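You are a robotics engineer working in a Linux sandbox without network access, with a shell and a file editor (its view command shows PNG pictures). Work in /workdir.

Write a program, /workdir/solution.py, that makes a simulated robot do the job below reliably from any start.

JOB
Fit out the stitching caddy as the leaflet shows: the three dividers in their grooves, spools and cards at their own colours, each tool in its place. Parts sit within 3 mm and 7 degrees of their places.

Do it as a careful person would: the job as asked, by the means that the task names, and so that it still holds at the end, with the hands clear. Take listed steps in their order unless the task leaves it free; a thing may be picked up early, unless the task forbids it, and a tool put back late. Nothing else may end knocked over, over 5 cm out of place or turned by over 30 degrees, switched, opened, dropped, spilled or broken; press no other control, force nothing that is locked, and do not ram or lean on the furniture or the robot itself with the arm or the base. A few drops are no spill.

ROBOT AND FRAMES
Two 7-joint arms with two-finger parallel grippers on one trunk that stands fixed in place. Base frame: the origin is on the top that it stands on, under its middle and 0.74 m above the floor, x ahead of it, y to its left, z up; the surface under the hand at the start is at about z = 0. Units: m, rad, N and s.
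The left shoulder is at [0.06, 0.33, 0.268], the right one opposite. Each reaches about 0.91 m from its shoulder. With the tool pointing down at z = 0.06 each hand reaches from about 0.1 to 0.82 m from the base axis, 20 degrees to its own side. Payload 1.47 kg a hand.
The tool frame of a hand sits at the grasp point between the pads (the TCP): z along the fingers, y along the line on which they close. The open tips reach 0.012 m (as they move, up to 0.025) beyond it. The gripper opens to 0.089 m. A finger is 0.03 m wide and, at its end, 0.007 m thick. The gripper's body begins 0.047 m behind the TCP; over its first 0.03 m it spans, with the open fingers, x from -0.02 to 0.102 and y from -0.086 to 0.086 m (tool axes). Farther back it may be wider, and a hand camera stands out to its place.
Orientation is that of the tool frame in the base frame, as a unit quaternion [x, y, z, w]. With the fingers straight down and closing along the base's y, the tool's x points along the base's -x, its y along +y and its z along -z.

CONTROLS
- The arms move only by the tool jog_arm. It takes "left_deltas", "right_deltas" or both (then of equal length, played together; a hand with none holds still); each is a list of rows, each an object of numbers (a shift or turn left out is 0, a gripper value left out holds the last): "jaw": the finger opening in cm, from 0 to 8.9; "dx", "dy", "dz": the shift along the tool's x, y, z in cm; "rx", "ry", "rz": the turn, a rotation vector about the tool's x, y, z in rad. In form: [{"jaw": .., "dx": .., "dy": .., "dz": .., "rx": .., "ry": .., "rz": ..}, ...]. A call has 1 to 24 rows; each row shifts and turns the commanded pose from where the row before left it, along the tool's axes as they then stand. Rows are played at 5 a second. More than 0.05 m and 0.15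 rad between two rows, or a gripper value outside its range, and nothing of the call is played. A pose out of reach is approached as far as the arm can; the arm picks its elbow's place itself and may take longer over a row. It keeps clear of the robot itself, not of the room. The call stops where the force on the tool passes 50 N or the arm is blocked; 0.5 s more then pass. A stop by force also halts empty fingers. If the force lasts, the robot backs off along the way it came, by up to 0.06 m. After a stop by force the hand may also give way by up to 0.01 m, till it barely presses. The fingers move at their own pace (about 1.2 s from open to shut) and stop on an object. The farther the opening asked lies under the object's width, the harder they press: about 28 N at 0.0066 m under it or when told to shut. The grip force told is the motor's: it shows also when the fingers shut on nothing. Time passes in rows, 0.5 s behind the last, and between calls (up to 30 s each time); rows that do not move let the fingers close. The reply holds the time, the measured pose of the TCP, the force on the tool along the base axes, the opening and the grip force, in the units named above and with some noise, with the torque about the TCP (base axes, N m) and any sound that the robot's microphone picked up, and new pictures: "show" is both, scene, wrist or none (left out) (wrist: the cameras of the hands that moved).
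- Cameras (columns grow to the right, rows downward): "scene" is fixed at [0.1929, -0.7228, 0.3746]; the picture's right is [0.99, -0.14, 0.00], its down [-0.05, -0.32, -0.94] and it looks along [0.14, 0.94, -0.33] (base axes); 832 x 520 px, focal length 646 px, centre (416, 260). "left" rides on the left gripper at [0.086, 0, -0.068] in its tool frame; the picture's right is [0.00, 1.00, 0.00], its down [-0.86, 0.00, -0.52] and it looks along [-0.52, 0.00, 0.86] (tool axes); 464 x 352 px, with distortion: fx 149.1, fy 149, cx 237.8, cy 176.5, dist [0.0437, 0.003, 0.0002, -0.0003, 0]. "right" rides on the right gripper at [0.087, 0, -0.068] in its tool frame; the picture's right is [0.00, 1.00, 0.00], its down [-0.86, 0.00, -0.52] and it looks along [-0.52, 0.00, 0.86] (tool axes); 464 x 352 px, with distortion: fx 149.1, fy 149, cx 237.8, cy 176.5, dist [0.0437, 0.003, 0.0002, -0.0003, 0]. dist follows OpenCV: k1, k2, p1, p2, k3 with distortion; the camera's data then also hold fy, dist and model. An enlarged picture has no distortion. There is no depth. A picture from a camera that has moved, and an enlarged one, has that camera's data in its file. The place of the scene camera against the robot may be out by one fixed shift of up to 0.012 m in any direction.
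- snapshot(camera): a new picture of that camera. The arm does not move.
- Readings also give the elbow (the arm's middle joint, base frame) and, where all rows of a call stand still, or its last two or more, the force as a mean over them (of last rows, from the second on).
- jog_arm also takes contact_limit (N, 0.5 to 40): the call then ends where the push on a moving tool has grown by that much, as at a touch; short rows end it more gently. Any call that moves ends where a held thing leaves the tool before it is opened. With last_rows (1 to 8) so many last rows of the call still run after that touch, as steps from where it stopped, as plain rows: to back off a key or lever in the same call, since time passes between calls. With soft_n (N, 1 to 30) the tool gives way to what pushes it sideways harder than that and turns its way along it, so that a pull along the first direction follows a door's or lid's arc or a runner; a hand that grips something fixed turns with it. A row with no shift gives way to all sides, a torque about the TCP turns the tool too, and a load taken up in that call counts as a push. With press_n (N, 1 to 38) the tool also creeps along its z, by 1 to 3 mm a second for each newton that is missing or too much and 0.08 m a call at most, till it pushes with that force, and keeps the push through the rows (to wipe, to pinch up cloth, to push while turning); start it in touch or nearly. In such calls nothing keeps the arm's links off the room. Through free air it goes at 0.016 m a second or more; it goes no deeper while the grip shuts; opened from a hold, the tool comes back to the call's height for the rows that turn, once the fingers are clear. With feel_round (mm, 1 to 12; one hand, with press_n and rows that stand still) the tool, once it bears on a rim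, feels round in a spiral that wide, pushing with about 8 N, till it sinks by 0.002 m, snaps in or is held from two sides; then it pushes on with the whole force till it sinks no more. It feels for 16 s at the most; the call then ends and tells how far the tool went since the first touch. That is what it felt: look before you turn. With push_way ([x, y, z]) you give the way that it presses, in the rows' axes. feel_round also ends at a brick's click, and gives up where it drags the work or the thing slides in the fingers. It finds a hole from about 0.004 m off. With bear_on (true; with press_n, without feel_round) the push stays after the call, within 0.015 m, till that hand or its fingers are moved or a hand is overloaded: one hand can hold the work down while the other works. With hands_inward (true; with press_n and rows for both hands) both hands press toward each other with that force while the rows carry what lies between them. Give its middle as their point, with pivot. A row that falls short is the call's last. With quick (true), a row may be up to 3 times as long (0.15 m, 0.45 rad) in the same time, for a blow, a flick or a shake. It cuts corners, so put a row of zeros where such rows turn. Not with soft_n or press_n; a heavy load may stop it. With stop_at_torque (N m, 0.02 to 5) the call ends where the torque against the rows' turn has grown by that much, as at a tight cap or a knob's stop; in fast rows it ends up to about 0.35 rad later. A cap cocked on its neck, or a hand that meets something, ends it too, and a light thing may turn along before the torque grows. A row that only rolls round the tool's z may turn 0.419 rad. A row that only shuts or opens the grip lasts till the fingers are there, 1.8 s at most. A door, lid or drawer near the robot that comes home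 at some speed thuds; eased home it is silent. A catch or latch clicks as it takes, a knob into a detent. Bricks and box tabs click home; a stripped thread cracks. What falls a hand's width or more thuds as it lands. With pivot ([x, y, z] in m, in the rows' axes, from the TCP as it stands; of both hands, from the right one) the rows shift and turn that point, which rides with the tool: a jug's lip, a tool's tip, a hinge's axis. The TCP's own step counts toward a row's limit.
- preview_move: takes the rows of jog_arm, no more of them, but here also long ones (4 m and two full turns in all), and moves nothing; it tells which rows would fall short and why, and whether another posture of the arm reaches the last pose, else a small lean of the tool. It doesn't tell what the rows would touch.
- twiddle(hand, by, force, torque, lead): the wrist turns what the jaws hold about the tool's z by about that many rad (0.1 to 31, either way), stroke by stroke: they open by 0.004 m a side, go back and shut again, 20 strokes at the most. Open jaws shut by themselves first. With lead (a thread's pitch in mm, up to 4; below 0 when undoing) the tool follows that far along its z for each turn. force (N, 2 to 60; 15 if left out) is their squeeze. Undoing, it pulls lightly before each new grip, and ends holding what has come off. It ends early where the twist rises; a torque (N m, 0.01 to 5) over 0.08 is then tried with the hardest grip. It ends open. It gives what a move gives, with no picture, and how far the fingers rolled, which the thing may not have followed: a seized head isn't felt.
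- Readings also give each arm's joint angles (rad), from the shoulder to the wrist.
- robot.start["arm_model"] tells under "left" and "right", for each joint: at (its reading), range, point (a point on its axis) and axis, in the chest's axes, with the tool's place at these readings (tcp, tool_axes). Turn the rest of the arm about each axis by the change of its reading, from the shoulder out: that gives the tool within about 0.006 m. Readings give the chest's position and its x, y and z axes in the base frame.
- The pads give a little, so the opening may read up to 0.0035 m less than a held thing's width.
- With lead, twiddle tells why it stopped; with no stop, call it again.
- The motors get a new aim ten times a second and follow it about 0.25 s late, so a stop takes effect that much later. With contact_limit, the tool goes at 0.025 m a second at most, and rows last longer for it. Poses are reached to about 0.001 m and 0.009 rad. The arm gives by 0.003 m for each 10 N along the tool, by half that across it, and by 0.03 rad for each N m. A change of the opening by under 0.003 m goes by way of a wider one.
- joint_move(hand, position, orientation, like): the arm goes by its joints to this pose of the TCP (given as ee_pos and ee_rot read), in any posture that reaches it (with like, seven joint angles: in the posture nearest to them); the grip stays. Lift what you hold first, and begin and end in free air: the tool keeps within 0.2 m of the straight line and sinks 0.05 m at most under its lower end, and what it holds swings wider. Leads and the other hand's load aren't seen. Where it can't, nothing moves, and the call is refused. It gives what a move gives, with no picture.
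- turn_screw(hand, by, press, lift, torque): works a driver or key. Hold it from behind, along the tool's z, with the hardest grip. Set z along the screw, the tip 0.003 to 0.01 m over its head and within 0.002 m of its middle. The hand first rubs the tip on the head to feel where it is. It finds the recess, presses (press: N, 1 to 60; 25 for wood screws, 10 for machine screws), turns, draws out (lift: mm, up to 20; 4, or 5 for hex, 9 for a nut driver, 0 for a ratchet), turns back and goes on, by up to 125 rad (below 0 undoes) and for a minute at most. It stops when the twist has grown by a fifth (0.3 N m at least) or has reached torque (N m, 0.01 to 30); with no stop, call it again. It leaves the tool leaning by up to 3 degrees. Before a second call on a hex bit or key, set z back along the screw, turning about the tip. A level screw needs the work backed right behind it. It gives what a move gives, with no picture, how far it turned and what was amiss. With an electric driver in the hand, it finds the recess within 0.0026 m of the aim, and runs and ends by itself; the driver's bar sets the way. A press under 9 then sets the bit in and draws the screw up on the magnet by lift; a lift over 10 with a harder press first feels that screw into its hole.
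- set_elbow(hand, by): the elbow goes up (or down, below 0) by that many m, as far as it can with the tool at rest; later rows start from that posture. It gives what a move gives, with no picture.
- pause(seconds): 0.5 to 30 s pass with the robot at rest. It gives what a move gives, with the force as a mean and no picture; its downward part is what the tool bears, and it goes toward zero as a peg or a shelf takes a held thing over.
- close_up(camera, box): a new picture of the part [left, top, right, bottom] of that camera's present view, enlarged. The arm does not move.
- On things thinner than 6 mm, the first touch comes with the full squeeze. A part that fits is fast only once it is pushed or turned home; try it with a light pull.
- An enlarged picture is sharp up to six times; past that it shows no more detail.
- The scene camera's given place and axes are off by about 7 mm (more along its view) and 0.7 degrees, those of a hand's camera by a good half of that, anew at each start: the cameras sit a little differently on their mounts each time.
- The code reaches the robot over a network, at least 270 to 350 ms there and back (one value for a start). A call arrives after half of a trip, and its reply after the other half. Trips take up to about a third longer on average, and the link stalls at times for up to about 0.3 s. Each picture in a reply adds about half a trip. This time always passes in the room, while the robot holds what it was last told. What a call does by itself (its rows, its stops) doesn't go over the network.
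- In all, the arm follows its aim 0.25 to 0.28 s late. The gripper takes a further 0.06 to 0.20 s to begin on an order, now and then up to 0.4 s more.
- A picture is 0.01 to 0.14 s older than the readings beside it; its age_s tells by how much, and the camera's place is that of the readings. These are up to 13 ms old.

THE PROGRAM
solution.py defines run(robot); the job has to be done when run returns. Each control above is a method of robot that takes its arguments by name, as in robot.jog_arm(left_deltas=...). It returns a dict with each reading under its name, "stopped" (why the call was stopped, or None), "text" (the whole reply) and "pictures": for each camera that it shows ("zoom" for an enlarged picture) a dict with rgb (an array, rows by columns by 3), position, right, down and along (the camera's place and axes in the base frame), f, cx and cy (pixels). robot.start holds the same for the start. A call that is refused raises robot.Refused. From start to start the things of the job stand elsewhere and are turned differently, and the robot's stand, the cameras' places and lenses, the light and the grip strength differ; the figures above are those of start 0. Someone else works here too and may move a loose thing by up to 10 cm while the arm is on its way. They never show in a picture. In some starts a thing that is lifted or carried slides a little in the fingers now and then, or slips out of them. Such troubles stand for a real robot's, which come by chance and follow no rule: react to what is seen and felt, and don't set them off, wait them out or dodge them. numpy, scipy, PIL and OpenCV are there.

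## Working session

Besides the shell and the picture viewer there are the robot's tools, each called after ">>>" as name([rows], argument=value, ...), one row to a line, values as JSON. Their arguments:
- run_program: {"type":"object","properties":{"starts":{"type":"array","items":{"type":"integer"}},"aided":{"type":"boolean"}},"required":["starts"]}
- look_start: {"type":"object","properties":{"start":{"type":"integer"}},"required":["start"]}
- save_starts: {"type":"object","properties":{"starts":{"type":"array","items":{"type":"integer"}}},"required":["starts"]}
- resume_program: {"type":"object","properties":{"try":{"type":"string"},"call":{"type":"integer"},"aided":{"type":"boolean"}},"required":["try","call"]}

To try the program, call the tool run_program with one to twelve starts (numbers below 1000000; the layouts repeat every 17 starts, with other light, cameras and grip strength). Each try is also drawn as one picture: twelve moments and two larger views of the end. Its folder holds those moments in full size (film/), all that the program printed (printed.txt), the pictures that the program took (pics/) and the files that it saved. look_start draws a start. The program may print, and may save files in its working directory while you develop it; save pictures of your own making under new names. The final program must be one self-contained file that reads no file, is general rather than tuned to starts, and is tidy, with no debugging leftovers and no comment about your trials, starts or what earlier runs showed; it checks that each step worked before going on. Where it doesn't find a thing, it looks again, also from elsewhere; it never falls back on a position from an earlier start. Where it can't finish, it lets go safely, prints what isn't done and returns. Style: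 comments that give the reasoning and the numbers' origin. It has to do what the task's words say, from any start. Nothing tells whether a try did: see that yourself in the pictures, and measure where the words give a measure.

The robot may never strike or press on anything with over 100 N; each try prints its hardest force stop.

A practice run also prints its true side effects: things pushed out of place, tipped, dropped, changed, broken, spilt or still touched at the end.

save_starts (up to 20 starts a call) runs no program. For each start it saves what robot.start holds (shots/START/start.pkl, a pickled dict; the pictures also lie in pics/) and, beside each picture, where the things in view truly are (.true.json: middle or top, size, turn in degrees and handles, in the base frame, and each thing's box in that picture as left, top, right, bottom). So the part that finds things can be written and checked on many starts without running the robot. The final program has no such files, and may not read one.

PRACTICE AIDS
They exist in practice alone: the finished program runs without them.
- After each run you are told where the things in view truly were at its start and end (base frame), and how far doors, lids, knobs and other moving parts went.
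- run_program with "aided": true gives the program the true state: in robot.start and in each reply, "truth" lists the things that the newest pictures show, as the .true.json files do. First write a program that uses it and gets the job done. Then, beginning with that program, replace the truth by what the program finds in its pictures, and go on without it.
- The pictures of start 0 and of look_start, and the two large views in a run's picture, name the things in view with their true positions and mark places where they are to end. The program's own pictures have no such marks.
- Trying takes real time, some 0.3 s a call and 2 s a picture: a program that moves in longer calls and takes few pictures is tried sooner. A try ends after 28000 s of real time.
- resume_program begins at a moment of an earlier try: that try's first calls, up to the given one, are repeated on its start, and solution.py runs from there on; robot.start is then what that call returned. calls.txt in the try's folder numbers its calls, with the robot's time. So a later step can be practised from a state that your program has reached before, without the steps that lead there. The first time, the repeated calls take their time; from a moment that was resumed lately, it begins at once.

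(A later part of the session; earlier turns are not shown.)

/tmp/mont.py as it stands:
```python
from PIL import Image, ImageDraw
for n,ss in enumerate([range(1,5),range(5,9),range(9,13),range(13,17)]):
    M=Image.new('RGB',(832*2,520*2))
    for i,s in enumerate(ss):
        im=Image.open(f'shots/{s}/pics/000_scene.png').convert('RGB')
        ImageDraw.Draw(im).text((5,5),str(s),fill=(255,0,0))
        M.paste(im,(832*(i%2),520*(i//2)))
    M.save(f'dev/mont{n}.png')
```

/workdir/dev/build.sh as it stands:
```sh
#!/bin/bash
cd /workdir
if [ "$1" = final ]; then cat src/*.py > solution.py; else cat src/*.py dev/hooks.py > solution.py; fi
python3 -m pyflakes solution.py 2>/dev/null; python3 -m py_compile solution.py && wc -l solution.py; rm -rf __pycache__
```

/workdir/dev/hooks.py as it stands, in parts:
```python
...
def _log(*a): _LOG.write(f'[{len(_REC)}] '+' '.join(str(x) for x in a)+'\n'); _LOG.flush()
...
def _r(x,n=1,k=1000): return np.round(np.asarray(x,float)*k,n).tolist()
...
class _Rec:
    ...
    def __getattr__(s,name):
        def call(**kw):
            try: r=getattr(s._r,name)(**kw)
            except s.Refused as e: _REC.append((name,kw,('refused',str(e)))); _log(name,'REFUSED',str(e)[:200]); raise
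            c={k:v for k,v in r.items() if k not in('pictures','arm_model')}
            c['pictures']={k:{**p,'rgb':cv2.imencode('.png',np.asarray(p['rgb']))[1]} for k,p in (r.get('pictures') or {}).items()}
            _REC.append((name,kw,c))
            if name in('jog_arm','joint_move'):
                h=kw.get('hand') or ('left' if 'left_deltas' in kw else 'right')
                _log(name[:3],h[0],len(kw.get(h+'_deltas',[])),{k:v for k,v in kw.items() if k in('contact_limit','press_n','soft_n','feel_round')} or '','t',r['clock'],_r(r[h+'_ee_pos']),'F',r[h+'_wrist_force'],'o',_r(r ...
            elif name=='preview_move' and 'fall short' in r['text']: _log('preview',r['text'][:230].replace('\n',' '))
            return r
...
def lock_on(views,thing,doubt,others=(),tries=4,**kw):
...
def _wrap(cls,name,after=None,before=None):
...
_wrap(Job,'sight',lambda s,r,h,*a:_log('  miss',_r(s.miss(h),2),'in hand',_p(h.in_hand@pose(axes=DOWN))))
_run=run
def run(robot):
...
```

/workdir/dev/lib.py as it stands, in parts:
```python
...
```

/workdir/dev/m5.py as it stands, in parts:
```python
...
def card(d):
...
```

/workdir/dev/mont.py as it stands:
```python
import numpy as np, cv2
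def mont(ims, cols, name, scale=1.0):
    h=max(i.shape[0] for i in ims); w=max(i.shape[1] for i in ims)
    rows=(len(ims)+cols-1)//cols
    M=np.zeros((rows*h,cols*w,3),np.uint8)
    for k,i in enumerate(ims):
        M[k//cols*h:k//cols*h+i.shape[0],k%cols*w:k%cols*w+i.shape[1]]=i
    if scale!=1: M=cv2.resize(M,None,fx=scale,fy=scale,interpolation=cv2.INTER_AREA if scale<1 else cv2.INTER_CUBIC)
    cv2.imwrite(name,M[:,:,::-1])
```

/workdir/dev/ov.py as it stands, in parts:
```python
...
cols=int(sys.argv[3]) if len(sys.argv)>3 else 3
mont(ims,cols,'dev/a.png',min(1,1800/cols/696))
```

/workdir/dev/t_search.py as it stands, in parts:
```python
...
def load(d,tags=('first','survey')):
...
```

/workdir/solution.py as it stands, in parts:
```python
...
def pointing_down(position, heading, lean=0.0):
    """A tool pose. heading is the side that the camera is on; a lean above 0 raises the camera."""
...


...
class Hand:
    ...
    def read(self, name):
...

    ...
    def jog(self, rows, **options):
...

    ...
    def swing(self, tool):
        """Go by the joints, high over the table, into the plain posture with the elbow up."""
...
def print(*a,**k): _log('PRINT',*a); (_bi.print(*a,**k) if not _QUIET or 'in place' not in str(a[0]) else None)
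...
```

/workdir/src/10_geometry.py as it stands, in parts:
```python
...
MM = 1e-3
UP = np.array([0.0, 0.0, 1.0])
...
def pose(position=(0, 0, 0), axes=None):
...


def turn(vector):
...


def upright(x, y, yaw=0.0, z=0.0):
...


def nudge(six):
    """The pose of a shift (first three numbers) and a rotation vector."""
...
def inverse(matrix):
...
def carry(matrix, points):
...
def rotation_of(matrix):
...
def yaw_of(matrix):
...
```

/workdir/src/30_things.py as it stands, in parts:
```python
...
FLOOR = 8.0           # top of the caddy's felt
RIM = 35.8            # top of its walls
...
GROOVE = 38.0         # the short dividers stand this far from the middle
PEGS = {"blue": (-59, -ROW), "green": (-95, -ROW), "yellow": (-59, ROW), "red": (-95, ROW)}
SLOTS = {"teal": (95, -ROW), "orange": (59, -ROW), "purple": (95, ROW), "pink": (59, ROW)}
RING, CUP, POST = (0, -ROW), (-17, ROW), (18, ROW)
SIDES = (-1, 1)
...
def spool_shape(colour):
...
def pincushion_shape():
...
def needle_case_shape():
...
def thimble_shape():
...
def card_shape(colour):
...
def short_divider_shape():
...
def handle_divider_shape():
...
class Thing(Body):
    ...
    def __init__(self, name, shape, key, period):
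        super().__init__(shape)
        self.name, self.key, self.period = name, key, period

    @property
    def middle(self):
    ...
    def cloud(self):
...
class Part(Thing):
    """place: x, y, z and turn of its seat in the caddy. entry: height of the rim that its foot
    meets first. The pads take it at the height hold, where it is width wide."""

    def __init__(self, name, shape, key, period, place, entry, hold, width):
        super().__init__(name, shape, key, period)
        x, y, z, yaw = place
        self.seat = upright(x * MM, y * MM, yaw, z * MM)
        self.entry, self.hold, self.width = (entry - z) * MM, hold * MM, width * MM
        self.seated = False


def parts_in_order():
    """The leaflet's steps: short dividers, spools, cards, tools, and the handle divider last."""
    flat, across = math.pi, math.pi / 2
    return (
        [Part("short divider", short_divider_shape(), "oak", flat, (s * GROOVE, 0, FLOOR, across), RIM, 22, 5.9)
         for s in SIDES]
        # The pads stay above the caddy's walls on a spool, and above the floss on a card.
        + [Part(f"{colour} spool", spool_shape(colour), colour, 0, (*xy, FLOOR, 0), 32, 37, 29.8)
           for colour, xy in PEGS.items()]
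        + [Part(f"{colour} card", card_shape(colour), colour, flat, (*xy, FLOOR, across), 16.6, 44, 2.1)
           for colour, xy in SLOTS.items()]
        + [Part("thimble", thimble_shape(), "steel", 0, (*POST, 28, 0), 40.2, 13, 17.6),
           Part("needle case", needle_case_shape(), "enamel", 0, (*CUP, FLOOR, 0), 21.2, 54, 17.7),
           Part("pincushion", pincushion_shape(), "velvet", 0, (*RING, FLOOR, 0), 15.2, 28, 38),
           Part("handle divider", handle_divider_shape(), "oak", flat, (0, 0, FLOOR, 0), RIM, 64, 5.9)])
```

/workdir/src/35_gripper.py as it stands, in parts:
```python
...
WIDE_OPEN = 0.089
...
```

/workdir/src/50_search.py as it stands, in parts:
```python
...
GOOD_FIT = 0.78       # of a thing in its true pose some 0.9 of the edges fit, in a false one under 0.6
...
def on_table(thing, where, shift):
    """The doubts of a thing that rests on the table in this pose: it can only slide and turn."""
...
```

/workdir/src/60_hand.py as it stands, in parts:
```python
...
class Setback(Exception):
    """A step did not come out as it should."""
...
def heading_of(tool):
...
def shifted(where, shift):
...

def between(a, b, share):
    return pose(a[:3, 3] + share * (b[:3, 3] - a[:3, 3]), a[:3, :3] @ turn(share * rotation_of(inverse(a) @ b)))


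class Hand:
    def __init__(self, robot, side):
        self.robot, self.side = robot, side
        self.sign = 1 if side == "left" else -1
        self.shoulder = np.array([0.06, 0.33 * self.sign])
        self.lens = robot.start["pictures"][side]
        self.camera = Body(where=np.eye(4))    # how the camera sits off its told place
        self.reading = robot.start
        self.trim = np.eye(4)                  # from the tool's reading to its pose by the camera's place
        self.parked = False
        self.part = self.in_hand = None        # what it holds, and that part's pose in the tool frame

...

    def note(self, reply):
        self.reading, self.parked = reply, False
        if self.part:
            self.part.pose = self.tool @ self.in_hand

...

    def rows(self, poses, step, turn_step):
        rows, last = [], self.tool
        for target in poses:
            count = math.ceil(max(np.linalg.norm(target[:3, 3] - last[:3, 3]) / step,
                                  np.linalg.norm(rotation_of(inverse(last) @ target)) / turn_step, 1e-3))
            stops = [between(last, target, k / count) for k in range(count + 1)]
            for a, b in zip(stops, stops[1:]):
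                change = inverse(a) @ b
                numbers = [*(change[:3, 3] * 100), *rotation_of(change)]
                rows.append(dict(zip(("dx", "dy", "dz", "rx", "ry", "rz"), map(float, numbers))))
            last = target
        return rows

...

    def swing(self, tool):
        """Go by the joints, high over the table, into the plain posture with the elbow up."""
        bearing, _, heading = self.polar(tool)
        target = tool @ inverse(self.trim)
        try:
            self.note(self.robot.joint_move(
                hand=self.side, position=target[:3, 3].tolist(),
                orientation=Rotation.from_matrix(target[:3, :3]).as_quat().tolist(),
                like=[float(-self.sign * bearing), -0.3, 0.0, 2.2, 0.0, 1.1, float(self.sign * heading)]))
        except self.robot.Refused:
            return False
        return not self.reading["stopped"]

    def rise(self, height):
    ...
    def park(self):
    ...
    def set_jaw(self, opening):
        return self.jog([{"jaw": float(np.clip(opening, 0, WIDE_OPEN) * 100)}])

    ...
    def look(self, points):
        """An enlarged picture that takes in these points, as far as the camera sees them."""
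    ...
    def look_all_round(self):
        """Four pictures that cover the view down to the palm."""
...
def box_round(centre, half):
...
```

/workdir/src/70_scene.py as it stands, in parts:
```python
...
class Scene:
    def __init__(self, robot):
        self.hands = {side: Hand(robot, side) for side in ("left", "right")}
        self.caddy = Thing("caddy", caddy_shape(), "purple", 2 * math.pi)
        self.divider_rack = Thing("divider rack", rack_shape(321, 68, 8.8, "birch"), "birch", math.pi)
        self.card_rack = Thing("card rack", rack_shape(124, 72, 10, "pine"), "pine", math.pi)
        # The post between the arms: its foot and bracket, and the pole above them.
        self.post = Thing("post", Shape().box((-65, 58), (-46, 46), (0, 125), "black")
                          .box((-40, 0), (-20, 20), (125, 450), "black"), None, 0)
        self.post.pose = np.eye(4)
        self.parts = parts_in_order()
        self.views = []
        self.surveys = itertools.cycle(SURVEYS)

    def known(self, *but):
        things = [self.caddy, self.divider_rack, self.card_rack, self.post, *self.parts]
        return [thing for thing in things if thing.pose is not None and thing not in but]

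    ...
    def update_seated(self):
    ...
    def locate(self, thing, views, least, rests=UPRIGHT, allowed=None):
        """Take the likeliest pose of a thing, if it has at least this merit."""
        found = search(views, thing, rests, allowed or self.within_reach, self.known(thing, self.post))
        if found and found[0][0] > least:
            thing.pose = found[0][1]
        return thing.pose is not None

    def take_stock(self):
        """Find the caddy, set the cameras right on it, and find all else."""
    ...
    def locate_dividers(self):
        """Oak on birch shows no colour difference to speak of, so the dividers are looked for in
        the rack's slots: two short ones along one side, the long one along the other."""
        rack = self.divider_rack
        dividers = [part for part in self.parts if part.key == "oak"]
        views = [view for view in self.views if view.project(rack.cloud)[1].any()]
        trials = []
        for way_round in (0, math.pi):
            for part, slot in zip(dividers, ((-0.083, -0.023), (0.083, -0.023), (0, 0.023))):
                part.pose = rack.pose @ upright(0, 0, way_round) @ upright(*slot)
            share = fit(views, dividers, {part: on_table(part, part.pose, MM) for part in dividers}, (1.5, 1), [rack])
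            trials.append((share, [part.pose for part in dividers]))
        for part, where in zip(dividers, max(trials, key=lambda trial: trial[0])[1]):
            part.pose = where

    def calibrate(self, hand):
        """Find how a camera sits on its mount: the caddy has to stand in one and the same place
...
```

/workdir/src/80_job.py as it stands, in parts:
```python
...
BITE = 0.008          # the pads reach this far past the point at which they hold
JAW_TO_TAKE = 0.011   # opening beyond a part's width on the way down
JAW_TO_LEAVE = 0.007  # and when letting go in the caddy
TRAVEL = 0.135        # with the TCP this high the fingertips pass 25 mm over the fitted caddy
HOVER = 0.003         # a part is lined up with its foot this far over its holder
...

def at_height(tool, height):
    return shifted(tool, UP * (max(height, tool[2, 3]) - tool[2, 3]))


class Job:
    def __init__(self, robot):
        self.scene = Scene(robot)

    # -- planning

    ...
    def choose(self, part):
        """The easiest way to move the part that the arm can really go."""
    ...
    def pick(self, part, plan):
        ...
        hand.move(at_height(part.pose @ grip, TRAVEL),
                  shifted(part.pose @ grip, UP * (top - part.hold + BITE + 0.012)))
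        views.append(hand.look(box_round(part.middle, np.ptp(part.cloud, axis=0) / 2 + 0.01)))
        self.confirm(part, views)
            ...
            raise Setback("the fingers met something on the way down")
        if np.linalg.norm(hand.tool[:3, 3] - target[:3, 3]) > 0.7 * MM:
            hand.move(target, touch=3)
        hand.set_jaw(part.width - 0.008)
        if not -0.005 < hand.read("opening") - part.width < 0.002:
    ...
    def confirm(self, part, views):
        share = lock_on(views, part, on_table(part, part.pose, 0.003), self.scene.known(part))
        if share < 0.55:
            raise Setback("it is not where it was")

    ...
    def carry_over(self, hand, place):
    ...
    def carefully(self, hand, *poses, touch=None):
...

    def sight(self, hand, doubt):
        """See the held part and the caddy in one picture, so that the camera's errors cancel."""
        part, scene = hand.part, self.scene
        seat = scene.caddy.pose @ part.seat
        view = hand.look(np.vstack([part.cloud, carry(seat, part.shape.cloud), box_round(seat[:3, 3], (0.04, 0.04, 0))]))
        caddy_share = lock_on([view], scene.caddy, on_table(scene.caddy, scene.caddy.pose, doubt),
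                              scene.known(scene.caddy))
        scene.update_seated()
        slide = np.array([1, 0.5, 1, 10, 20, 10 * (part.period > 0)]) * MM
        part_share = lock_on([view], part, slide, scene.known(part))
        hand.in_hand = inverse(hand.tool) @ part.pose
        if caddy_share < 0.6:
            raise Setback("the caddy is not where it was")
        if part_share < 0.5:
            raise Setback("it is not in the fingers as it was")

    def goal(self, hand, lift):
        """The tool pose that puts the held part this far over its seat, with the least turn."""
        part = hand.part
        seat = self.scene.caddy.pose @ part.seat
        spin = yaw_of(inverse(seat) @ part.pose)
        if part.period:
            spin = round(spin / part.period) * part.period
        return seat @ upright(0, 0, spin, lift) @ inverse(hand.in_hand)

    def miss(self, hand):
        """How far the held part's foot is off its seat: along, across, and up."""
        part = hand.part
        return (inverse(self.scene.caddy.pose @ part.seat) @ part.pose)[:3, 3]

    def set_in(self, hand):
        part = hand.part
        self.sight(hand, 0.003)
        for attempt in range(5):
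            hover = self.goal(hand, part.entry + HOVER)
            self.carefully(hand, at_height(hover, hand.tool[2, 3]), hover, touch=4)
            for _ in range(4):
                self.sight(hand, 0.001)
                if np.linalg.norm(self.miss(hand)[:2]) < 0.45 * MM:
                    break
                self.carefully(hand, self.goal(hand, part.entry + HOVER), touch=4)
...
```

```bash
cd /workdir; cat runs/004_start0/solution.py | tail -50; head -c 3500 runs/004_start0/printed.txt; python3 - <<'E'
import pickle
st,rec=pickle.load(open('runs/010_start0/rec.pkl','rb'))
print(rec[64][2]['text'][:1200]); print({k:v for k,v in rec[64][2].items() if k!='text'})
E
```

```text
        return out
    def go(s,h,p,R,jaw=None,step=0.04,**kw):
        rows=s.rows(h,p,R,jaw,step)
        for i in range(0,len(rows),24):
            t=time.time()
            r=s.upd(s.r.jog_arm(**{h+'_deltas':rows[i:i+24]},**kw))
        p1,R1=s.pose(h)
        print(h,'go',np.round(p,3),'err mm',np.round((p1-p)*1000,1),'mrad',np.round(Rot.from_matrix(R1@R.T).as_rotvec()*1000,1),r['stopped'],'F',r[h+'_wrist_force'],'open',r[h+'_opening'],'q',r[h+'_joint angles'],'t',r['clock'])
        return r
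    def jaw(s,h,w):
        r=s.upd(s.r.jog_arm(**{h+'_deltas':[{'jaw':w*100}]})); print('jaw',w,r[h+'_opening'],r[h+'_gripper_force'],r['clock']); return r
    def zoom(s,cam,box,tag=''):
        r=s.r.close_up(camera=cam,box=[int(round(b)) for b in box]); pic=r['pictures']['zoom']
        s.log.append(dict(tag=tag,cam=cam,pic=pic,st={k:v for k,v in s.st.items() if k not in('pictures','arm_model')},keys=list(r.keys())))
        return pic
    def snap(s,cam,tag=''):
        r=s.r.snapshot(camera=cam); pic=r['pictures'][cam]
        s.log.append(dict(tag=tag,cam=cam,pic=pic,st={k:v for k,v in s.st.items() if k not in('pictures','arm_model')},keys=list(r.keys())))
        return pic
    def look(s,h,P,half,tag=''):
        p,R=s.pose(h); c=p+R@[0.086,0,-0.068]; A=R@np.array([[0,1,0],[-.8556,0,-.5176],[-.5176,0,.8556]]).T
        v=A.T@(np.array(P)-c); x=v[:2]/v[2]; r2=x@x; x=x*(1+.0437*r2+.003*r2*r2); u=x*149+[237.8,176.5]; w=max(149*half/v[2],38)
        b=[u[0]-w,u[1]-w*.76,u[0]+w,u[1]+w*.76]
        b=[max(b[0],0),max(b[1],0),min(b[2],464),min(b[3],352)]
        return s.zoom(h,b,tag)
    def save(s,name): pickle.dump(s.log,open(name,'wb'))
def run(robot):
    b=B(robot); D=np.radians
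    print(robot.preview_move(right_deltas=[dict(dx=-100.0)])['text'])
    print(robot.preview_move(right_deltas=[dict(dx=10.0),dict(dz=10.0)]))
    r=robot.close_up(camera='right',box=[250,30,400,150]); print({k:v for k,v in r.items() if k!='pictures'})
    r=robot.snapshot(camera='right'); print({k:v for k,v in r.items() if k!='pictures'})
    b.go('left',[0.3,0.5,0.33],down(0))
    C=np.array([0.317,0.055,0.01]); th=D(-84); U=np.array([np.cos(th),np.sin(th),0]); V=np.array([-np.sin(th),np.cos(th),0])
    h='right'
    for yaw,tilt,dist in [(0,0,0.22),(0,-20,0.2),(45,0,0.2),(90,0,0.22),(90,-20,0.17),(135,0,0.2),(45,-15,.27),(-45,0,0.2),(-90,0,0.22),(-90,-20,0.17)]:
        R=down(D(yaw),D(tilt))
        ray=R@np.array([-np.sin(D(15)),0,np.cos(D(15))])
        cam=C-ray*dist
        p=cam-R@[0.086,0,-0.068]
        r=b.go(h,p,R)
        if yaw==0 and tilt==0: print(r['text'])
        b.go(h,p,R)
        b.look(h,C,0.17,'caddy')
        for u in (-0.075,0,0.075):
            b.look(h,C+U*u,0.09,'part')
    b.go(h,[0.3,-0.1,0.25],down(0))
    for w in (0.089,0.06,0.04,0.02,0.01,0.0):
        b.jaw(h,w); b.snap(h,'fing'); b.zoom(h,[158,150,318,272],'fing')
    b.save('exp1.pkl')
right hand would fall short: row 1 (row 1: the arm is stretched; short by 0.709 m and 0.0 rad; no clear posture reaches the last pose from here)
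{'stopped': None, 'text': 'every row is in reach', 'every row is in reach': '', 'pictures': {}}
{'stopped': None, 'text': '3.07 times; it has an f, cx and cy of its own', '3.07 times; it has an f, cx and cy of its own': ''}
{'stopped': None, 'text': 'taken', 'taken': ''}
left go [0.3  0.5  0.33] err mm [0.1 1.8 0.2] mrad [0. 0. 0.] None F [-0.2, -0.3, -0.5] open 0.0888 q [0.778, -1.129, -0.738, 2.234, -0.682, 1.84, -2.946] t 4.7
right go [0.346 0.055 0.155] err mm [ 1.  -0.2 -2. ] mrad [-2.  0.  0.] None F [0.5, -0.4, 0.2] open 0.0887 q [0.949, 0.124, -0.019, 2.119, 0.002, 0.901, -2.213] t 6.9
clock: 6.9
left_ee_pos: [0.3, 0.5018, 0.3302]
left_ee_rot: [0.0, 1.0, 0.0, 0.0]
left_wrist_force: [0.6, 0.6, 0.4]
left_moment: [0.0, 0.0, -0.01]
left_opening: 0.0888
left_gripper_force: 0.0
left_joint angles: [0.778, -1.131, -0.738, 2.234, -0.684, 1.84, -2.946]
left_elbow: [-0.0915, 0.5268, 0.4275]
right_ee_pos: [0.3471, 0.0548, 0.1525]
right_ee_rot: [0.0, 1.0, -0.001, 0.0]
right_wrist_force: [0.5, -0.4, 0.2]
right_moment: [-0.05, 0.02, 0.02]
right_opening: 0.0887
right_gripper_force: 0.1
right_joint angles: [0.949, 0.124, -0.019, 2.119, 0.002, 0.901, -2.213]
right_elbow: [0.1105, -0.2593, 0.5525]
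right joints allow a turn about the tool's z of: [5.236, -0.873]
chest position: [0.0001, 0.0001, 0.268]
chest axes: [[1.0, 0.0, 0.0], [0.0, 1.0, 0.0], [0.0, 0.0, 1.0]]
right go [0.346 0.055 0.155] err mm [-0.3 -0.5  1.2] mrad [0. 0. 2.] None F [0.3, 0.6, 0.4] open 0.0887 q [0.949, 0.115, -0.019, 2.122, 0.002, 0.904, -2.213] t 8.0
right go [0.306 0.055 0.139] err mm [-0.4  0.5  0.1] mrad [ 1.  -2.6 -5.9] None F [-0.5, -0.4, 0.5] open 0.0887 q [1.059, 0.0, 0.045, 2.37, -0.515, 0.675, -1.641] t 11.2
right go [0.306 0.055 0.139] err mm [-0.3  0.3 -0.2] mrad [-0.7 -0.6  3.9] None F [0.1, -1.2, 0.4] open 0.0887 q [1.058, 0.0, 0.045, 2.374, -0.513, 0.672, -1.653] t 12.2
right go [0.341 0.079 0.135] err mm [ 0.1 -0.   1.1] mrad [-0.8  1.8  0.5] None F [0.2, 0.0, -0.8] open 0.0887 q [0.908, 0.199, 0.065, 2.072, -0.016, 0.873, -2.948] t 16.5
right go [0.341 0.079 0.135] err mm [-0.  -1.1 -0.1] mrad [-0.8  1.8 -1.4] None F [0.0, 0.3, 0.8] open 0.0887 q [0.908, 0.199, 0.063, 2.079, -0.016, 0.867, -2.946] t 17.5
right go [0.317 0.084 0.155] err mm [ 0.5  0.5 -0.5] mrad [ 1.4 -4.2 -1.4] None F [-0.2, -0.4, -0.2] open 0.0887 q [-0.26, 0.866, 1.552, 2.021, -0.927, 1.269, -3.056] t 21.9
right go [0.317 0.084 0.155] err mm [ 0.3  0.5 -0.1] mrad [ 2.8  5.7 -1.4] None F [-0.4, 0.8, 0.7] open 0.0887 q [-0.258, 0.867, 1.552, 2.018, -0.918, 1.271, -3.061] t 22.9
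right go [0.317 0.062 0.115] err mm [-0.9  0.5  0.1] mrad [-5.3 -6.6  4.6] None F [-0.2, -0.5, -0.6] open 0.0887 q [-0.6, 0.993, 1.567, 2.372, -1.204, 0.824, -3.004] t 26.3
right go [0.317 0.062 0.115] err mm [ 1.2  0.  -0.1] mrad [4.9 4.2 0.7] None F [-0.1, -0.2, 0.1] open 0.0887 q [-0.607, 1.004, 1.562, 2.372, -1.203, 0.817, -3.012] t 27.4
right go [0.293 0.079 0.135] err mm [ 18.6 -15.  -16.5] mrad [ 248.2  109.1 -613. ] None F [-0.5, -0.2, 0.0] open 0.0887 q [-0.391, 1.883, 1.892, 2.281, -1.655, 1.751, -3.063] t 30.8
right go [0.293 0.079 0.135] err mm [ 19.  -15.1 -16.9] mrad [ 243.7  104.1 -613.4] None F [0.3, 0.5, 0.6] open 0.0887 q [-0.414, 1.798, 1.854, 2.278, -1.607, 1.676, -3.058] t 32.0
right go [0.293 0.031 0.2  ] err mm [ 0.5 -0.   1. ] mrad [ 2.  -4.3 -1. ] Nonclock: 138.3
left_ee_pos: [0.3143, 0.094, 0.0767]
left_ee_rot: [0.999, 0.049, -0.006, 0.004]
left_wrist_force: [-0.1, -0.2, -0.7]
left_moment: [-0.01, -0.01, 0.01]
left_opening: 0.0059
left_gripper_force: 27.2
left_joint angles: [0.672, -0.12, 0.073, 2.672, 0.038, 0.593, 0.81]
left_elbow: [0.0721, 0.3166, 0.5653]
right_ee_pos: [0.2532, -0.599, 0.3311]
right_ee_rot: [0.889, -0.457, -0.001, 0.002]
right_wrist_force: [0.4, -0.2, -0.2]
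right_moment: [-0.02, -0.01, 0.04]
right_opening: 0.0887
right_gripper_force: 0.1
right_joint angles: [-0.941, -0.503, -0.005, 2.217, -0.005, 1.426, 0.005]
right_elbow: [0.0037, -0.2545, 0.5516]
left joints allow a turn about the tool's z of: [4.014, -2.269]
chest position: [0.0001, 0.0001, 0.268]
chest axes: [[1.0, 0.0, 0.0], [0.0, 1.0, 0.0], [0.0, 0.0, 1.0]]
{'stopped': None, 'clock': 138.3, 'left_ee_pos': [0.3143, 0.094, 0.0767], 'left_ee_rot': [0.999, 0.049, -0.006, 0.004], 'left_wrist_force': [-0.1, -0.2, -0.7], 'left_moment': [-0.01, -0.01, 0.01], 'left_opening': 0.0059, 'left_gripper_force': 27.2, 'left_joint angles': [0.672, -0.12, 0.073, 2.672, 0.038, 0.593, 0.81], 'left_elbow': [0.0721, 0.3166, 0.5653], 'right_ee_pos': [0.2532, -0.599, 0.3311], 'right_ee_rot': [0.889, -0.457, -0.001, 0.002], 'right_wrist_force': [0.4, -0.2, -0.2], 'right_moment': [-0.02, -0.01, 0.04], 'right_opening': 0.0887, 'right_gripper_force': 0.1, 'right_joint angles': [-0.941, -0.503, -0.005, 2.217, -0.005, 1.426, 0.005], 'right_elbow': [0.0037, -0.2545, 0.5516], "left joints allow a turn about the tool's z of": [4.014, -2.269], 'chest position': [0.0001, 0.0001, 0.268], 'chest axes': [[1.0, 0.0, 0.0], [0.0, 1.0, 0.0], [0.0, 0.0, 1.0]], 'pictures': {}}
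```

```bash
cd /workdir; cp solution.py dev/solution_010.py; cat > dev/exp_lat.py <<'E'

def run(robot):
    import pickle
    h=Hand(robot,'left'); out=[]
    h.swing(pointing_down((0.33,0.15,0.2),0.4))
    def rec(tag):
        p=robot.snapshot(camera='left')['pictures']['left'] if tag.endswith('*') else None
        out.append((tag,h.tool_reading,h.read('joint angles')))
    for k in range(6): h.jog([{},{}]); rec('still')
    for ax in ('dx','dy','dz'):
        for k in range(16): h.jog([{ax:0.02},{}]); rec(ax)
    for ax in ('rx','ry','rz'):
        for k in range(14): h.jog([{ax:0.002},{}]); rec(ax)
    for k in range(16): h.jog([{'dx':0.02},{}],contact_limit=4); rec('cl')
    for k in range(16): h.jog([{'dx':0.02},{}],soft_n=10); rec('soft')
    pickle.dump(out,open('lat.pkl','wb'))
E
cat src/10* src/20* src/35* src/40* src/60* dev/exp_lat.py > solution.py
```

```text
(no output)
```

>>> run_program(starts=[0], aided=true)

```text
start 0: the program ran to its end; ended at 164 s after 129 calls; force stops 0; side effects: none; picture: runs/011_start0/film.png
truly, at the start (base frame, m): stitching caddy middle [0.317, 0.055, 0.021], turned -84.0 degrees; handle divider middle [0.476, 0.03, 0.037], turned -90.0 degrees; short divider middle [0.43, 0.113, 0.014], turned -90.0 degrees; short divider middle [0.43, -0.053, 0.014], turned -90.0 degrees; silk spool middle [0.299, 0.33, 0.02], turned 86.0 degrees; silk spool middle [0.168, 0.26, 0.02], turned 158.0 degrees; silk spool middle [0.229, 0.229, 0.02], turned 137.0 degrees; silk spool middle [0.308, 0.257, 0.02], turned 162.0 degrees; floss card middle [0.259, -0.203, 0.023], turned -90.0 degrees; floss card middle [0.259, -0.157, 0.023], turned -90.0 degrees; floss card middle [0.331, -0.203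, 0.023], turned -90.0 degrees; floss card middle [0.331, -0.157, 0.023], turned -90.0 degrees; barrel pincushion middle [0.449, 0.222, 0.024], turned 96.0 degrees; needle case middle [0.363, -0.246, 0.034], turned -77.0 degrees; steel thimble middle [0.222, -0.247, 0.011], turned -178.0 degrees; caddy leaflet middle [0.629, 0.011, 0.133], turned -89.0 degrees
truly, at the end (base frame, m): stitching caddy middle [0.317, 0.055, 0.021], turned -84.0 degrees; handle divider middle [0.476, 0.03, 0.037], turned -90.0 degrees; short divider middle [0.43, 0.113, 0.014], turned -90.0 degrees; short divider middle [0.43, -0.053, 0.014], turned -90.0 degrees; silk spool middle [0.299, 0.33, 0.02], turned 86.0 degrees; silk spool middle [0.168, 0.26, 0.02], turned 158.0 degrees; silk spool middle [0.229, 0.229, 0.02], turned 137.0 degrees; silk spool middle [0.308, 0.257, 0.02], turned 162.0 degrees; floss card middle [0.259, -0.203, 0.023], turned -90.0 degrees; floss card middle [0.259, -0.157, 0.023], turned -90.0 degrees; floss card middle [0.331, -0.203, 0.023], turned -90.0 degrees; floss card middle [0.331, -0.157, 0.023], turned -90.0 degrees; barrel pincushion middle [0.449, 0.222, 0.024], turned 96.0 degrees; needle case middle [0.363, -0.246, 0.034], turned -77.0 degrees; steel thimble middle [0.222, -0.247, 0.011], turned -178.0 degrees; caddy leaflet middle [0.629, 0.011, 0.133], turned -89.0 degrees
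```

```bash
cd /workdir; cat > dev/t_lat.py <<'E'
from lib import *
o=pickle.load(open('runs/011_start0/lat.pkl','rb'))
T0=o[0][1]
import matplotlib; matplotlib.use('Agg'); import matplotlib.pyplot as plt
P=np.array([t[:3,3]-T0[:3,3] for _,t,_ in o])*1000; R=np.array([rotation_of(t@inverse(T0)) for _,t,_ in o])*1000
Q=np.array([q for *_,q in o]); Q=(Q-Q[0])*1000
f,a=plt.subplots(3,1,figsize=(16,11))
a[0].plot(P,'.-'); a[1].plot(R,'.-'); a[2].plot(Q,'.-'); a[2].legend(range(1,8))
for x in a:
    x.grid()
    for i in range(1,len(o)):
        if o[i][0]!=o[i-1][0]: x.axvline(i-.5,c='k'); x.text(i,0,o[i][0])
plt.tight_layout(); plt.savefig('dev/a.png',dpi=90)
E
python3 dev/t_lat.py
```

```text
Traceback (most recent call last):
  File "/workdir/dev/t_lat.py", line 4, in <module>
    import matplotlib; matplotlib.use('Agg'); import matplotlib.pyplot as plt
    ^^^^^^^^^^^^^^^^^
ModuleNotFoundError: No module named 'matplotlib'
```

View /workdir/dev/a.png

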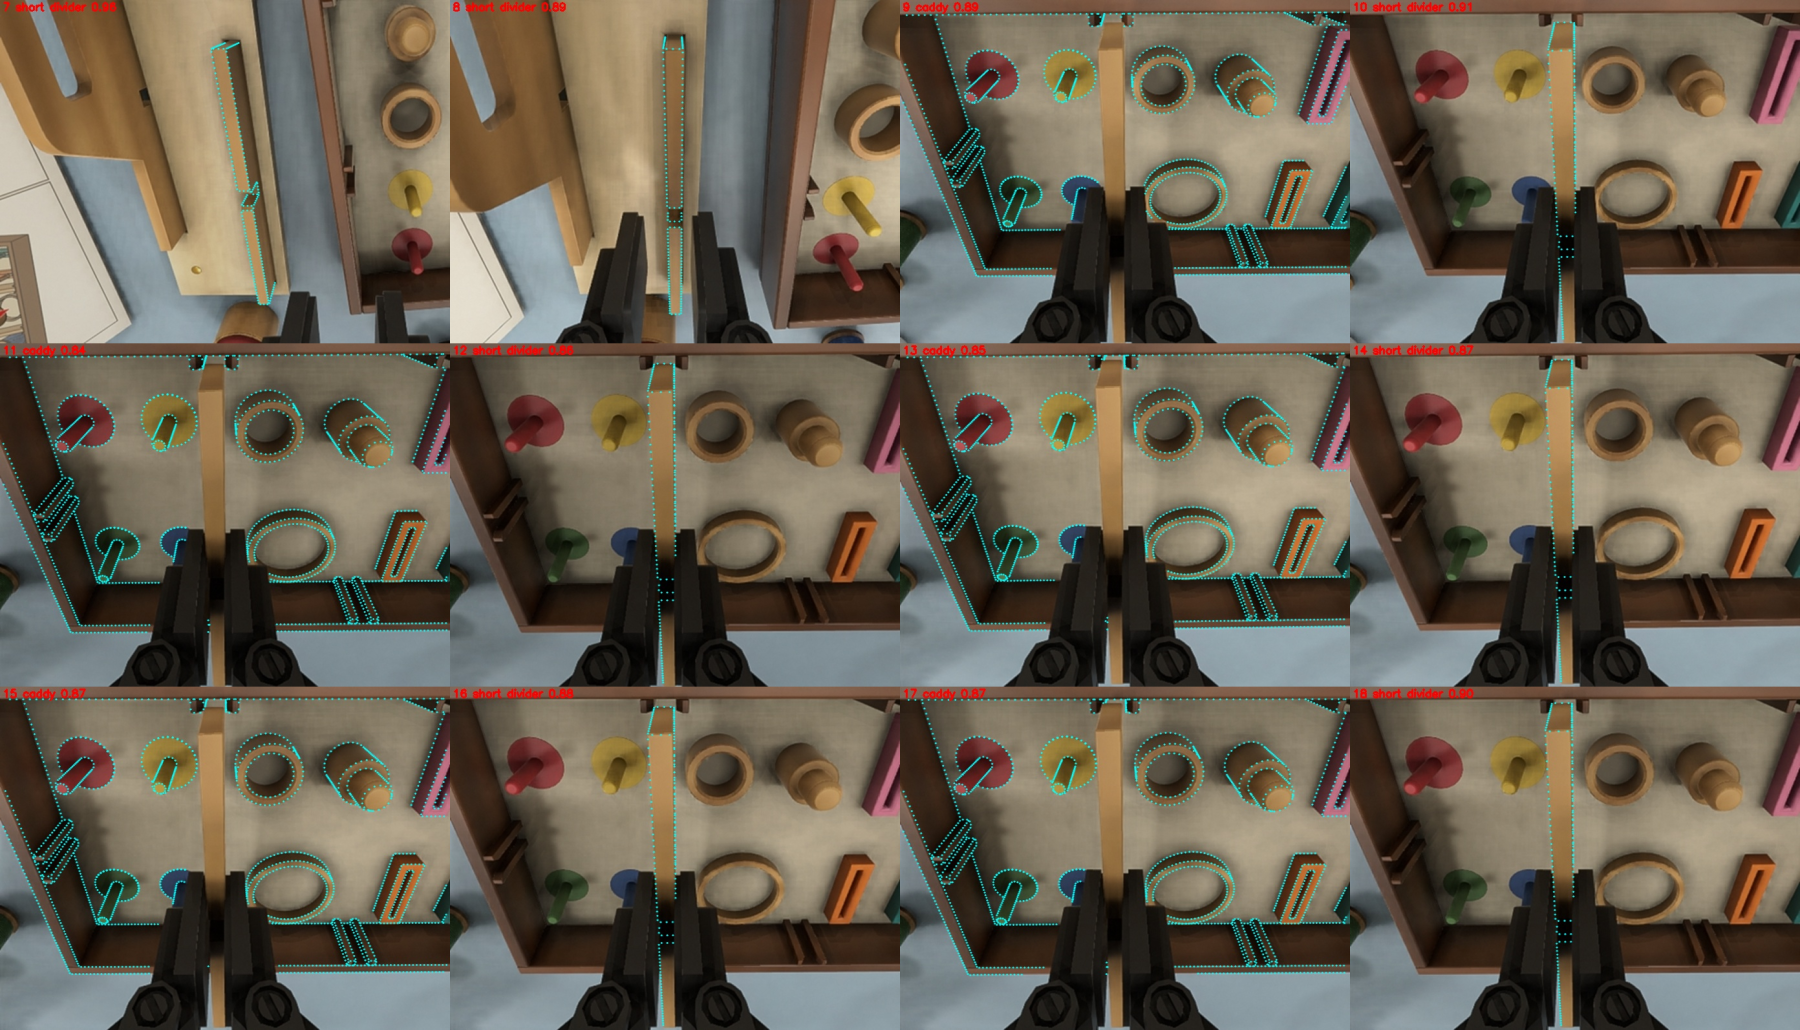

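```bash
cd /workdir; cat > dev/t_lat.py <<'E'
from lib import *
o=pickle.load(open('runs/011_start0/lat.pkl','rb'))
T0=o[0][1]; print(T0[:3,3])
P=np.array([t[:3,3]-T0[:3,3] for _,t,_ in o])*1000; R=np.array([rotation_of(t@inverse(T0)) for _,t,_ in o])*1000
tags=[t for t,_,_ in o]
for tag in dict.fromkeys(tags):
    k=[i for i,t in enumerate(tags) if t==tag]; print(tag)
    for n,A in (('xyz',P),('rst',R)):
        for j in range(3):
            if np.ptp(A[k,j])>(0.45 if n=='xyz' else 3): print('  ',n[j],' '.join(f'{v:.1f}' if n=='xyz' else f'{v:.0f}' for v in A[k,j]))
E
python3 dev/t_lat.py
```

```text
[0.3299 0.1498 0.2002]
still
dx
   x 0.0 0.0 1.0 1.0 1.0 1.0 2.1 2.1 2.1 2.2 2.2 2.2 2.1 3.1 3.1 3.1
   y 0.0 0.0 0.0 0.8 0.7 0.7 0.6 0.6 0.6 1.9 0.9 1.0 1.0 1.7 1.7 1.7
   z 0.0 0.0 -0.1 -0.2 -0.2 -0.1 -0.2 -0.2 -0.2 -0.4 -0.4 -0.4 -0.4 -0.6 -0.6 -0.6
dy
   x 3.1 3.1 4.3 4.2 4.0 4.0 4.0 4.0 4.0 4.0 4.0 4.0 4.0 4.0 4.0 3.9
   y 1.7 1.7 1.5 1.5 0.7 0.7 0.7 0.7 0.7 0.6 0.7 0.7 -0.6 -0.5 -1.6 -1.5
   z -0.6 -0.6 -0.2 -0.2 -0.5 -0.4 -0.4 -0.4 -0.4 -0.4 -0.4 -0.4 -0.4 -0.3 -0.1 -0.2
dz
   z -0.2 -0.2 -0.2 -1.6 -1.5 -1.5 -1.5 -1.5 -1.5 -2.6 -2.4 -2.4 -2.4 -3.7 -3.6 -3.6
rx
   x 3.8 3.9 3.9 3.9 4.0 5.0 4.8 4.7 3.7 3.8 3.8 3.8 4.8 4.8
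   z -3.6 -3.6 -4.8 -4.7 -3.3 -3.7 -3.8 -3.8 -3.8 -3.8 -3.8 -3.8 -3.9 -3.8
   r 0 11 11 11 11 11 19 19 19 19 19 19 28 28
   s 0 -2 -2 -2 6 6 6 6 6 6 6 6 12 12
ry
   x 4.8 4.7 4.7 4.7 4.7 4.6 5.3 5.0 5.0 5.0 5.0 5.0 3.7 3.8
   y -1.6 -1.5 -1.5 -1.5 -1.5 -1.5 -2.1 -2.0 -2.1 -2.1 -2.1 -2.1 -1.8 -1.8
   z -3.8 -2.9 -2.9 -2.9 -3.0 -3.0 -2.9 -3.2 -3.2 -3.2 -3.1 -3.2 -3.6 -3.5
   r 28 30 30 30 30 36 34 36 36 36 36 36 34 34
   s 12 4 4 4 4 1 -7 -7 -7 -7 -7 -7 -16 -16
rz
   x 3.8 3.7 4.2 4.2 4.2 4.2 4.2 4.1 3.9 3.9 4.2 4.2 5.3 3.9
   y -1.8 -1.8 -0.6 -0.8 -0.8 -0.8 -0.8 -1.0 -1.9 -1.9 -1.2 -1.0 -1.2 -2.1
   r 34 34 34 42 42 42 42 42 42 42 42 42 42 42
   t 0 0 0 -8 -8 -8 -8 -18 -18 -16 -18 -16 -27 -24
cl
   x 4.0 4.1 4.1 5.3 5.3 5.3 5.3 5.1 5.1 6.2 6.2 7.3 7.3 7.3 7.3 7.4
   y -2.1 -1.0 -1.1 -1.3 -0.1 -0.1 -0.1 -1.4 -1.3 -1.4 -1.4 -1.3 -1.3 -1.3 -0.5 -0.4
   z -3.5 -3.6 -3.6 -2.8 -3.7 -3.6 -3.6 -3.7 -3.7 -3.6 -3.7 -3.8 -3.8 -3.8 -3.8 -2.6
soft
   x 7.3 7.3 7.3 8.4 8.3 8.3 8.4 8.4 8.4 9.3 9.3 9.3 9.3 9.3 9.3 10.8
   y -0.4 -0.4 -0.4 -0.7 -0.7 -0.7 0.6 0.5 0.5 0.2 0.1 0.1 0.1 0.1 0.1 1.1
```

```bash
cd /workdir; git init -q 2>/dev/null; printf 'runs/\nshots/\nstart0/\n*.pkl\n*.png\n__pycache__/\nlooks/\n' > .gitignore; git add -A >/dev/null 2>&1; git -c user.name=a -c user.email=a@b commit -qm base; 
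python3 - <<'E'
import re
def sub(f,a,b,n=1):
    s=open(f).read(); assert s.count(a)>=1,(f,a); open(f,'w').write(s.replace(a,b,n))
f='src/60_hand.py'
sub(f,'''        self.parked = False
        self.part =''','''        self.aim = self.tool_reading           # the commanded pose, from which the next row counts
        self.parked = False
        self.part =''')
sub(f,'''    def note(self, reply):
        self.reading, self.parked = reply, False
''','''    def note(self, reply, aim):
        """The arm rests within half a millimetre of its commanded pose. After a stop, or where
        it fell short, the pose that it has reached is the commanded one."""
        self.reading, self.parked = reply, False
        shift, angle = gap(aim, self.tool_reading)
        self.aim = self.tool_reading if reply["stopped"] or shift > 0.002 or angle > 0.02 else aim
''')
sub(f,'''class Hand:''','''def gap(a, b):
    """The distance and the angle between two poses."""
    return np.linalg.norm(a[:3, 3] - b[:3, 3]), np.linalg.norm(rotation_of(inverse(a) @ b))


class Hand:''')
s=open(f).read()
a=s.index('    def rows(self'); b=s.index('    def swing(')
s=s[:a]+'''    def steps(self, poses, step, turn_step):
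        """The way through these tool poses in short steps, as the readings will tell them."""
        steps = [self.aim]
        for target in poses:
            start, target = steps[-1], target @ inverse(self.trim)
            count = math.ceil(max(*np.divide(gap(start, target), (step, turn_step)), 1e-3))
            steps += [between(start, target, (k + 1) / count) for k in range(count)]
        return steps[1:]

    def rows(self, steps, **extra):
        changes = [inverse(a) @ b for a, b in zip([self.aim] + steps, steps)]
        numbers = [map(float, [*(change[:3, 3] * 100), *rotation_of(change)]) for change in changes]
        return {f"{self.side}_deltas": [dict(zip(("dx", "dy", "dz", "rx", "ry", "rz"), row), **extra)
                                        for row in numbers]}

    def reaches(self, poses):
        try:
            reply = self.robot.preview_move(**self.rows(self.steps(poses, 2.0, 3.0)))
        except self.robot.Refused:
            return False
        return "fall short" not in reply["text"]

    # -- moves

    def jog(self, steps, **options):
        self.note(self.robot.jog_arm(**self.rows(steps), **options), steps[-1])
        return not self.reading["stopped"]

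    def move(self, *poses, touch=None):
        """Go through these poses; False if the move was stopped. With touch (N), slowly and by feel."""
        if touch:
            steps, options = self.steps(poses, 0.003, 0.03), {"contact_limit": touch}
        else:
            steps, options = self.steps(poses, *((0.02, 0.09) if self.part else (0.04, 0.14))), {}
        return all(self.jog(steps[k:k + 24], **options) for k in range(0, len(steps), 24))

'''+s[b:]
open(f,'w').write(s)
sub(f,'''float(self.sign * heading)]))''','''float(self.sign * heading)]), target)''')
sub(f,'''        return self.jog([{"jaw": float(np.clip(opening, 0, WIDE_OPEN) * 100)}])''','''        jaw = float(np.clip(opening, 0, WIDE_OPEN) * 100)
        self.note(self.robot.jog_arm(**self.rows([self.aim], jaw=jaw)), self.aim)''')
f='src/30_things.py'
sub(f,'''        self.name, self.key, self.period = name, key, period
''','''        self.name, self.key, self.period = name, key, period
        self.lost = True      # then its pose, if it has one, is only where it was last seen
''')
sub(f,'''meets first. The pads take it at the height hold, where it is width wide."""

    def __init__(self, name, shape, key, period, place, entry, hold, width):''','''meets first, and play: how far it may be off there along its x and y. The pads take it at the
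    height hold, where it is width wide."""

    def __init__(self, name, shape, key, period, place, entry, play, hold, width):''')
sub(f,'''        self.seated = False''','''        self.play = np.array(play) * MM
        self.seated = False''')
s=open(f).read()
a=s.index('    flat, across = math.pi')
s=s[:a]+'''    flat, across = math.pi, math.pi / 2
    parts = [Part("short divider", short_divider_shape(), "oak", flat,
                  (s * GROOVE, 0, FLOOR, across), RIM, (0.9, 0.55), 22, 5.9) for s in SIDES]
    # The pads stay above the caddy's walls on a spool, and above the floss on a card.
    parts += [Part(f"{colour} spool", spool_shape(colour), colour, 0,
                   (*xy, FLOOR, 0), 32, (1.1, 1.1), 37, 29.8) for colour, xy in PEGS.items()]
    parts += [Part(f"{colour} card", card_shape(colour), colour, flat,
                   (*xy, FLOOR, across), 16.6, (0.8, 0.55), 44, 2.1) for colour, xy in SLOTS.items()]
    return parts + [
        Part("thimble", thimble_shape(), "steel", 0, (*POST, 28, 0), 40.2, (1.5, 1.5), 13, 17.6),
        Part("needle case", needle_case_shape(), "enamel", 0, (*CUP, FLOOR, 0), 21.2, (0.8, 0.8), 54, 17.7),
        Part("pincushion", pincushion_shape(), "velvet", 0, (*RING, FLOOR, 0), 15.2, (0.8, 0.8), 28, 38),
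        Part("handle divider", handle_divider_shape(), "oak", flat, (0, 0, FLOOR, 0), RIM, (0.8, 0.55), 64, 5.9)]
'''
open(f,'w').write(s)
f='src/70_scene.py'
sub(f,"self.post.pose = np.eye(4)","self.post.pose, self.post.lost = np.eye(4), False")
sub(f,"if thing.pose is not None and thing not in but]","if not thing.lost and thing not in but]")
sub(f,'''            thing.pose = found[0][1]
        return thing.pose is not None''','''            thing.pose, thing.lost = found[0][1], False
        return not thing.lost

    def find_again(self, thing, hand):
        """Look for a thing round where it was last seen, and then all over the table."""
        if thing.pose is not None:
            last = thing.middle
            tool = pointing_down((*last[:2], 0.2), heading_of(hand.tool))
            hand.move(at_height(hand.tool, 0.2), tool)
            if self.locate(thing, hand.look_all_round(), 0.15,
                           allowed=lambda spots: np.linalg.norm(spots - last[:2], axis=1) < 0.16):
                return
        raise Setback("it is nowhere to be seen")''')
sub(f,'''            part.pose = where

    def calibrate''','''            part.pose, part.lost = where, False

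    def calibrate''')
sub('src/60_hand.py','''def between(''','''def at_height(tool, height):
    return shifted(tool, UP * max(height - tool[2, 3], 0))


def between(''')
f='src/80_job.py'
sub(f,'''def at_height(tool, height):
    return shifted(tool, UP * (max(height, tool[2, 3]) - tool[2, 3]))


''','')
sub(f,'''        self.scene = Scene(robot)
''','''        self.scene = Scene(robot)
        self.chance = np.random.default_rng(0)
''')
sub(f,'''        if np.linalg.norm(hand.tool[:3, 3] - target[:3, 3]) > 0.7 * MM:
            hand.move(target, touch=3)
''','')
sub(f,'''        if share < 0.55:
            raise''','''        if share < 0.65:
            part.lost = True
            raise''')
s=open(f).read()
a=s.index('    def sight(self')
s=s[:a]+'''    def sight(self, hand, doubt):
        """See the held part and the caddy in the same pictures, so that the camera's errors cancel."""
        part, scene = hand.part, self.scene
        seat = scene.caddy.pose @ part.seat
        views = [hand.look(np.vstack([part.cloud, carry(seat, part.shape.cloud), box_round(seat[:3, 3], (0.04, 0.04, 0))]))]
        if part.shape.size > 0.1:
            for end in SIDES:
                views.append(hand.look(box_round(carry(part.pose, [end * part.shape.size / 2, 0, 0.008]), 0.02)))
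        caddy_share = lock_on(views, scene.caddy, on_table(scene.caddy, scene.caddy.pose, doubt),
                              scene.known(scene.caddy))
        scene.update_seated()
        slide = np.array([1, 0.5, 1, 10, 20, 10 * (part.period > 0)]) * MM
        part_share = lock_on(views, part, slide, scene.known(part))
        if part_share < GOOD_FIT:
            part_share = lock_on(views, part, slide * (5, 1, 5, 1, 6, 1), scene.known(part), tries=12)
        hand.in_hand = inverse(hand.tool) @ part.pose
        if caddy_share < 0.6:
            scene.caddy.lost = True
            raise Setback("the caddy is not where it was")
        if part_share < 0.5:
            raise Setback("it is not in the fingers as it was")

    def goal(self, hand, lift, lean=(0, 0)):
        """The tool pose that puts the held part this far over its seat, with the least turn."""
        part = hand.part
        seat = self.scene.caddy.pose @ part.seat
        spin = yaw_of(inverse(seat) @ part.pose)
        if part.period:
            spin = round(spin / part.period) * part.period
        return seat @ upright(0, 0, spin, lift) @ nudge([0, 0, 0, *lean, 0]) @ inverse(hand.in_hand)

    def miss(self, hand):
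        """How far the held part's foot is off its seat: along, across (at the worse end), and up."""
        part = hand.part
        off = inverse(self.scene.caddy.pose @ part.seat) @ part.pose
        skew = abs(off[1, 0]) * part.shape.corners[:, 0].max() if part.period else 0
        return off[:3, 3] + (0, math.copysign(skew, off[1, 3]), 0)

    def line_up(self, hand):
        """The arm comes to rest up to half a millimetre off its aim, which is all the play that
        there is. Each slight lean about the part's foot brings it to rest anew."""
        part = hand.part
        for k in range(12):
            if np.linalg.norm(self.miss(hand)[:2] / part.play) < 0.5 + 0.04 * k:
                break
            lean = self.chance.uniform(-0.012, 0.012, 2) * (not part.period or (1, 0.3)) * (k > 0)
            self.carefully(hand, self.goal(hand, part.entry + HOVER, lean), touch=4)

    def set_in(self, hand):
        part = hand.part
        self.sight(hand, 0.003)
        for attempt in range(6):
            hover = self.goal(hand, part.entry + HOVER)
            self.carefully(hand, at_height(hover, hand.tool[2, 3]), hover, touch=4)
            self.sight(hand, 0.001)
            self.line_up(hand)
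            hand.move(shifted(hand.tool, -UP * (self.miss(hand)[2] + 0.002)), touch=4)
            if self.miss(hand)[2] > 0.004 and attempt >= 1:
                hand.jog([hand.aim] * 2, press_n=6, feel_round=2)
                hand.aim = hand.tool_reading
            if self.miss(hand)[2] < 0.004:
                return
            self.carefully(hand, shifted(hand.tool, UP * (part.entry + HOVER - self.miss(hand)[2])))
        raise Setback("it does not go in")

    def let_go(self, hand):
        part, hand.part = hand.part, None
        hand.set_jaw(part.width + JAW_TO_LEAVE)
        hand.move(shifted(hand.tool, UP * (part.cloud[:, 2].max() - part.pose[2, 3] - part.hold + BITE + 0.01)), touch=4)
        hand.rise(TRAVEL)

    def check(self, hand, part):
        scene = self.scene
        view = hand.look(np.vstack([part.cloud, box_round(part.pose[:3, 3], (0.04, 0.04, 0))]))
        lock_on([view], scene.caddy, on_table(scene.caddy, scene.caddy.pose, 0.001), scene.known(scene.caddy))
        part.seated = True
        scene.update_seated()
        share = lock_on([view], part, [MM, MM, MM, 0.03, 0.03, 0.01 * (part.period > 0)], scene.known(part))
        off = inverse(scene.caddy.pose @ part.seat) @ part.pose
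        print(f"{part.name}: in place, {np.linalg.norm(off[:3, 3]) / MM:.1f} mm and "
              f"{math.degrees(np.linalg.norm(rotation_of(off))):.1f} degrees off, fit {share:.2f}")

    def fit_in(self, part):
        scene = self.scene
        hand = scene.hands["left"]
        for attempt in range(4):
            try:
                for thing in (scene.caddy, part):
                    if thing.lost:
                        scene.find_again(thing, hand)
                plan = self.choose(part)
                hand = plan.hand
                self.pick(part, plan)
                self.carry_over(hand, plan.place)
                self.set_in(hand)
                self.let_go(hand)
                self.check(hand, part)
                return
            except Setback as setback:
                print(f"{part.name}: {setback}")
                if hand.part:
                    hand.look_all_round()
                    hand.part, part.lost = None, True
                    hand.set_jaw(part.width + JAW_TO_TAKE)
                    hand.rise(0.2)
                    hand.look_all_round()
                    return

    def run(self):
        self.scene.take_stock()
        for part in self.scene.parts:
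            self.fit_in(part)
        for hand in self.scene.hands.values():
            hand.park()


def run(robot):
    try:
        Job(robot).run()
    except Setback as setback:
        print("not done:", setback)
'''
open(f,'w').write(s)
f='dev/hooks.py'
sub(f,"_run=run","_wrap(Job,'line_up',lambda s,r,h,*a:_log('  lined',_r(s.miss(h),2)))\n_run=run")
sub(f,"r['stopped'][:150]","r['stopped'][:(40 if 'as much as was asked' in r['stopped'] else 300)]")
sub(f,"            elif name=='preview_move'","                if 'feel_round' in kw or (r['stopped'] and 'as much as was asked' not in r['stopped']): _log('   TEXT',[l for l in r['text'].split('\\n') if not l.startswith(('left','right','chest','clock'))])\n            elif name=='preview_move'")
E
dev/build.sh
```

```text
1469 solution.py
bash: git: command not found
```

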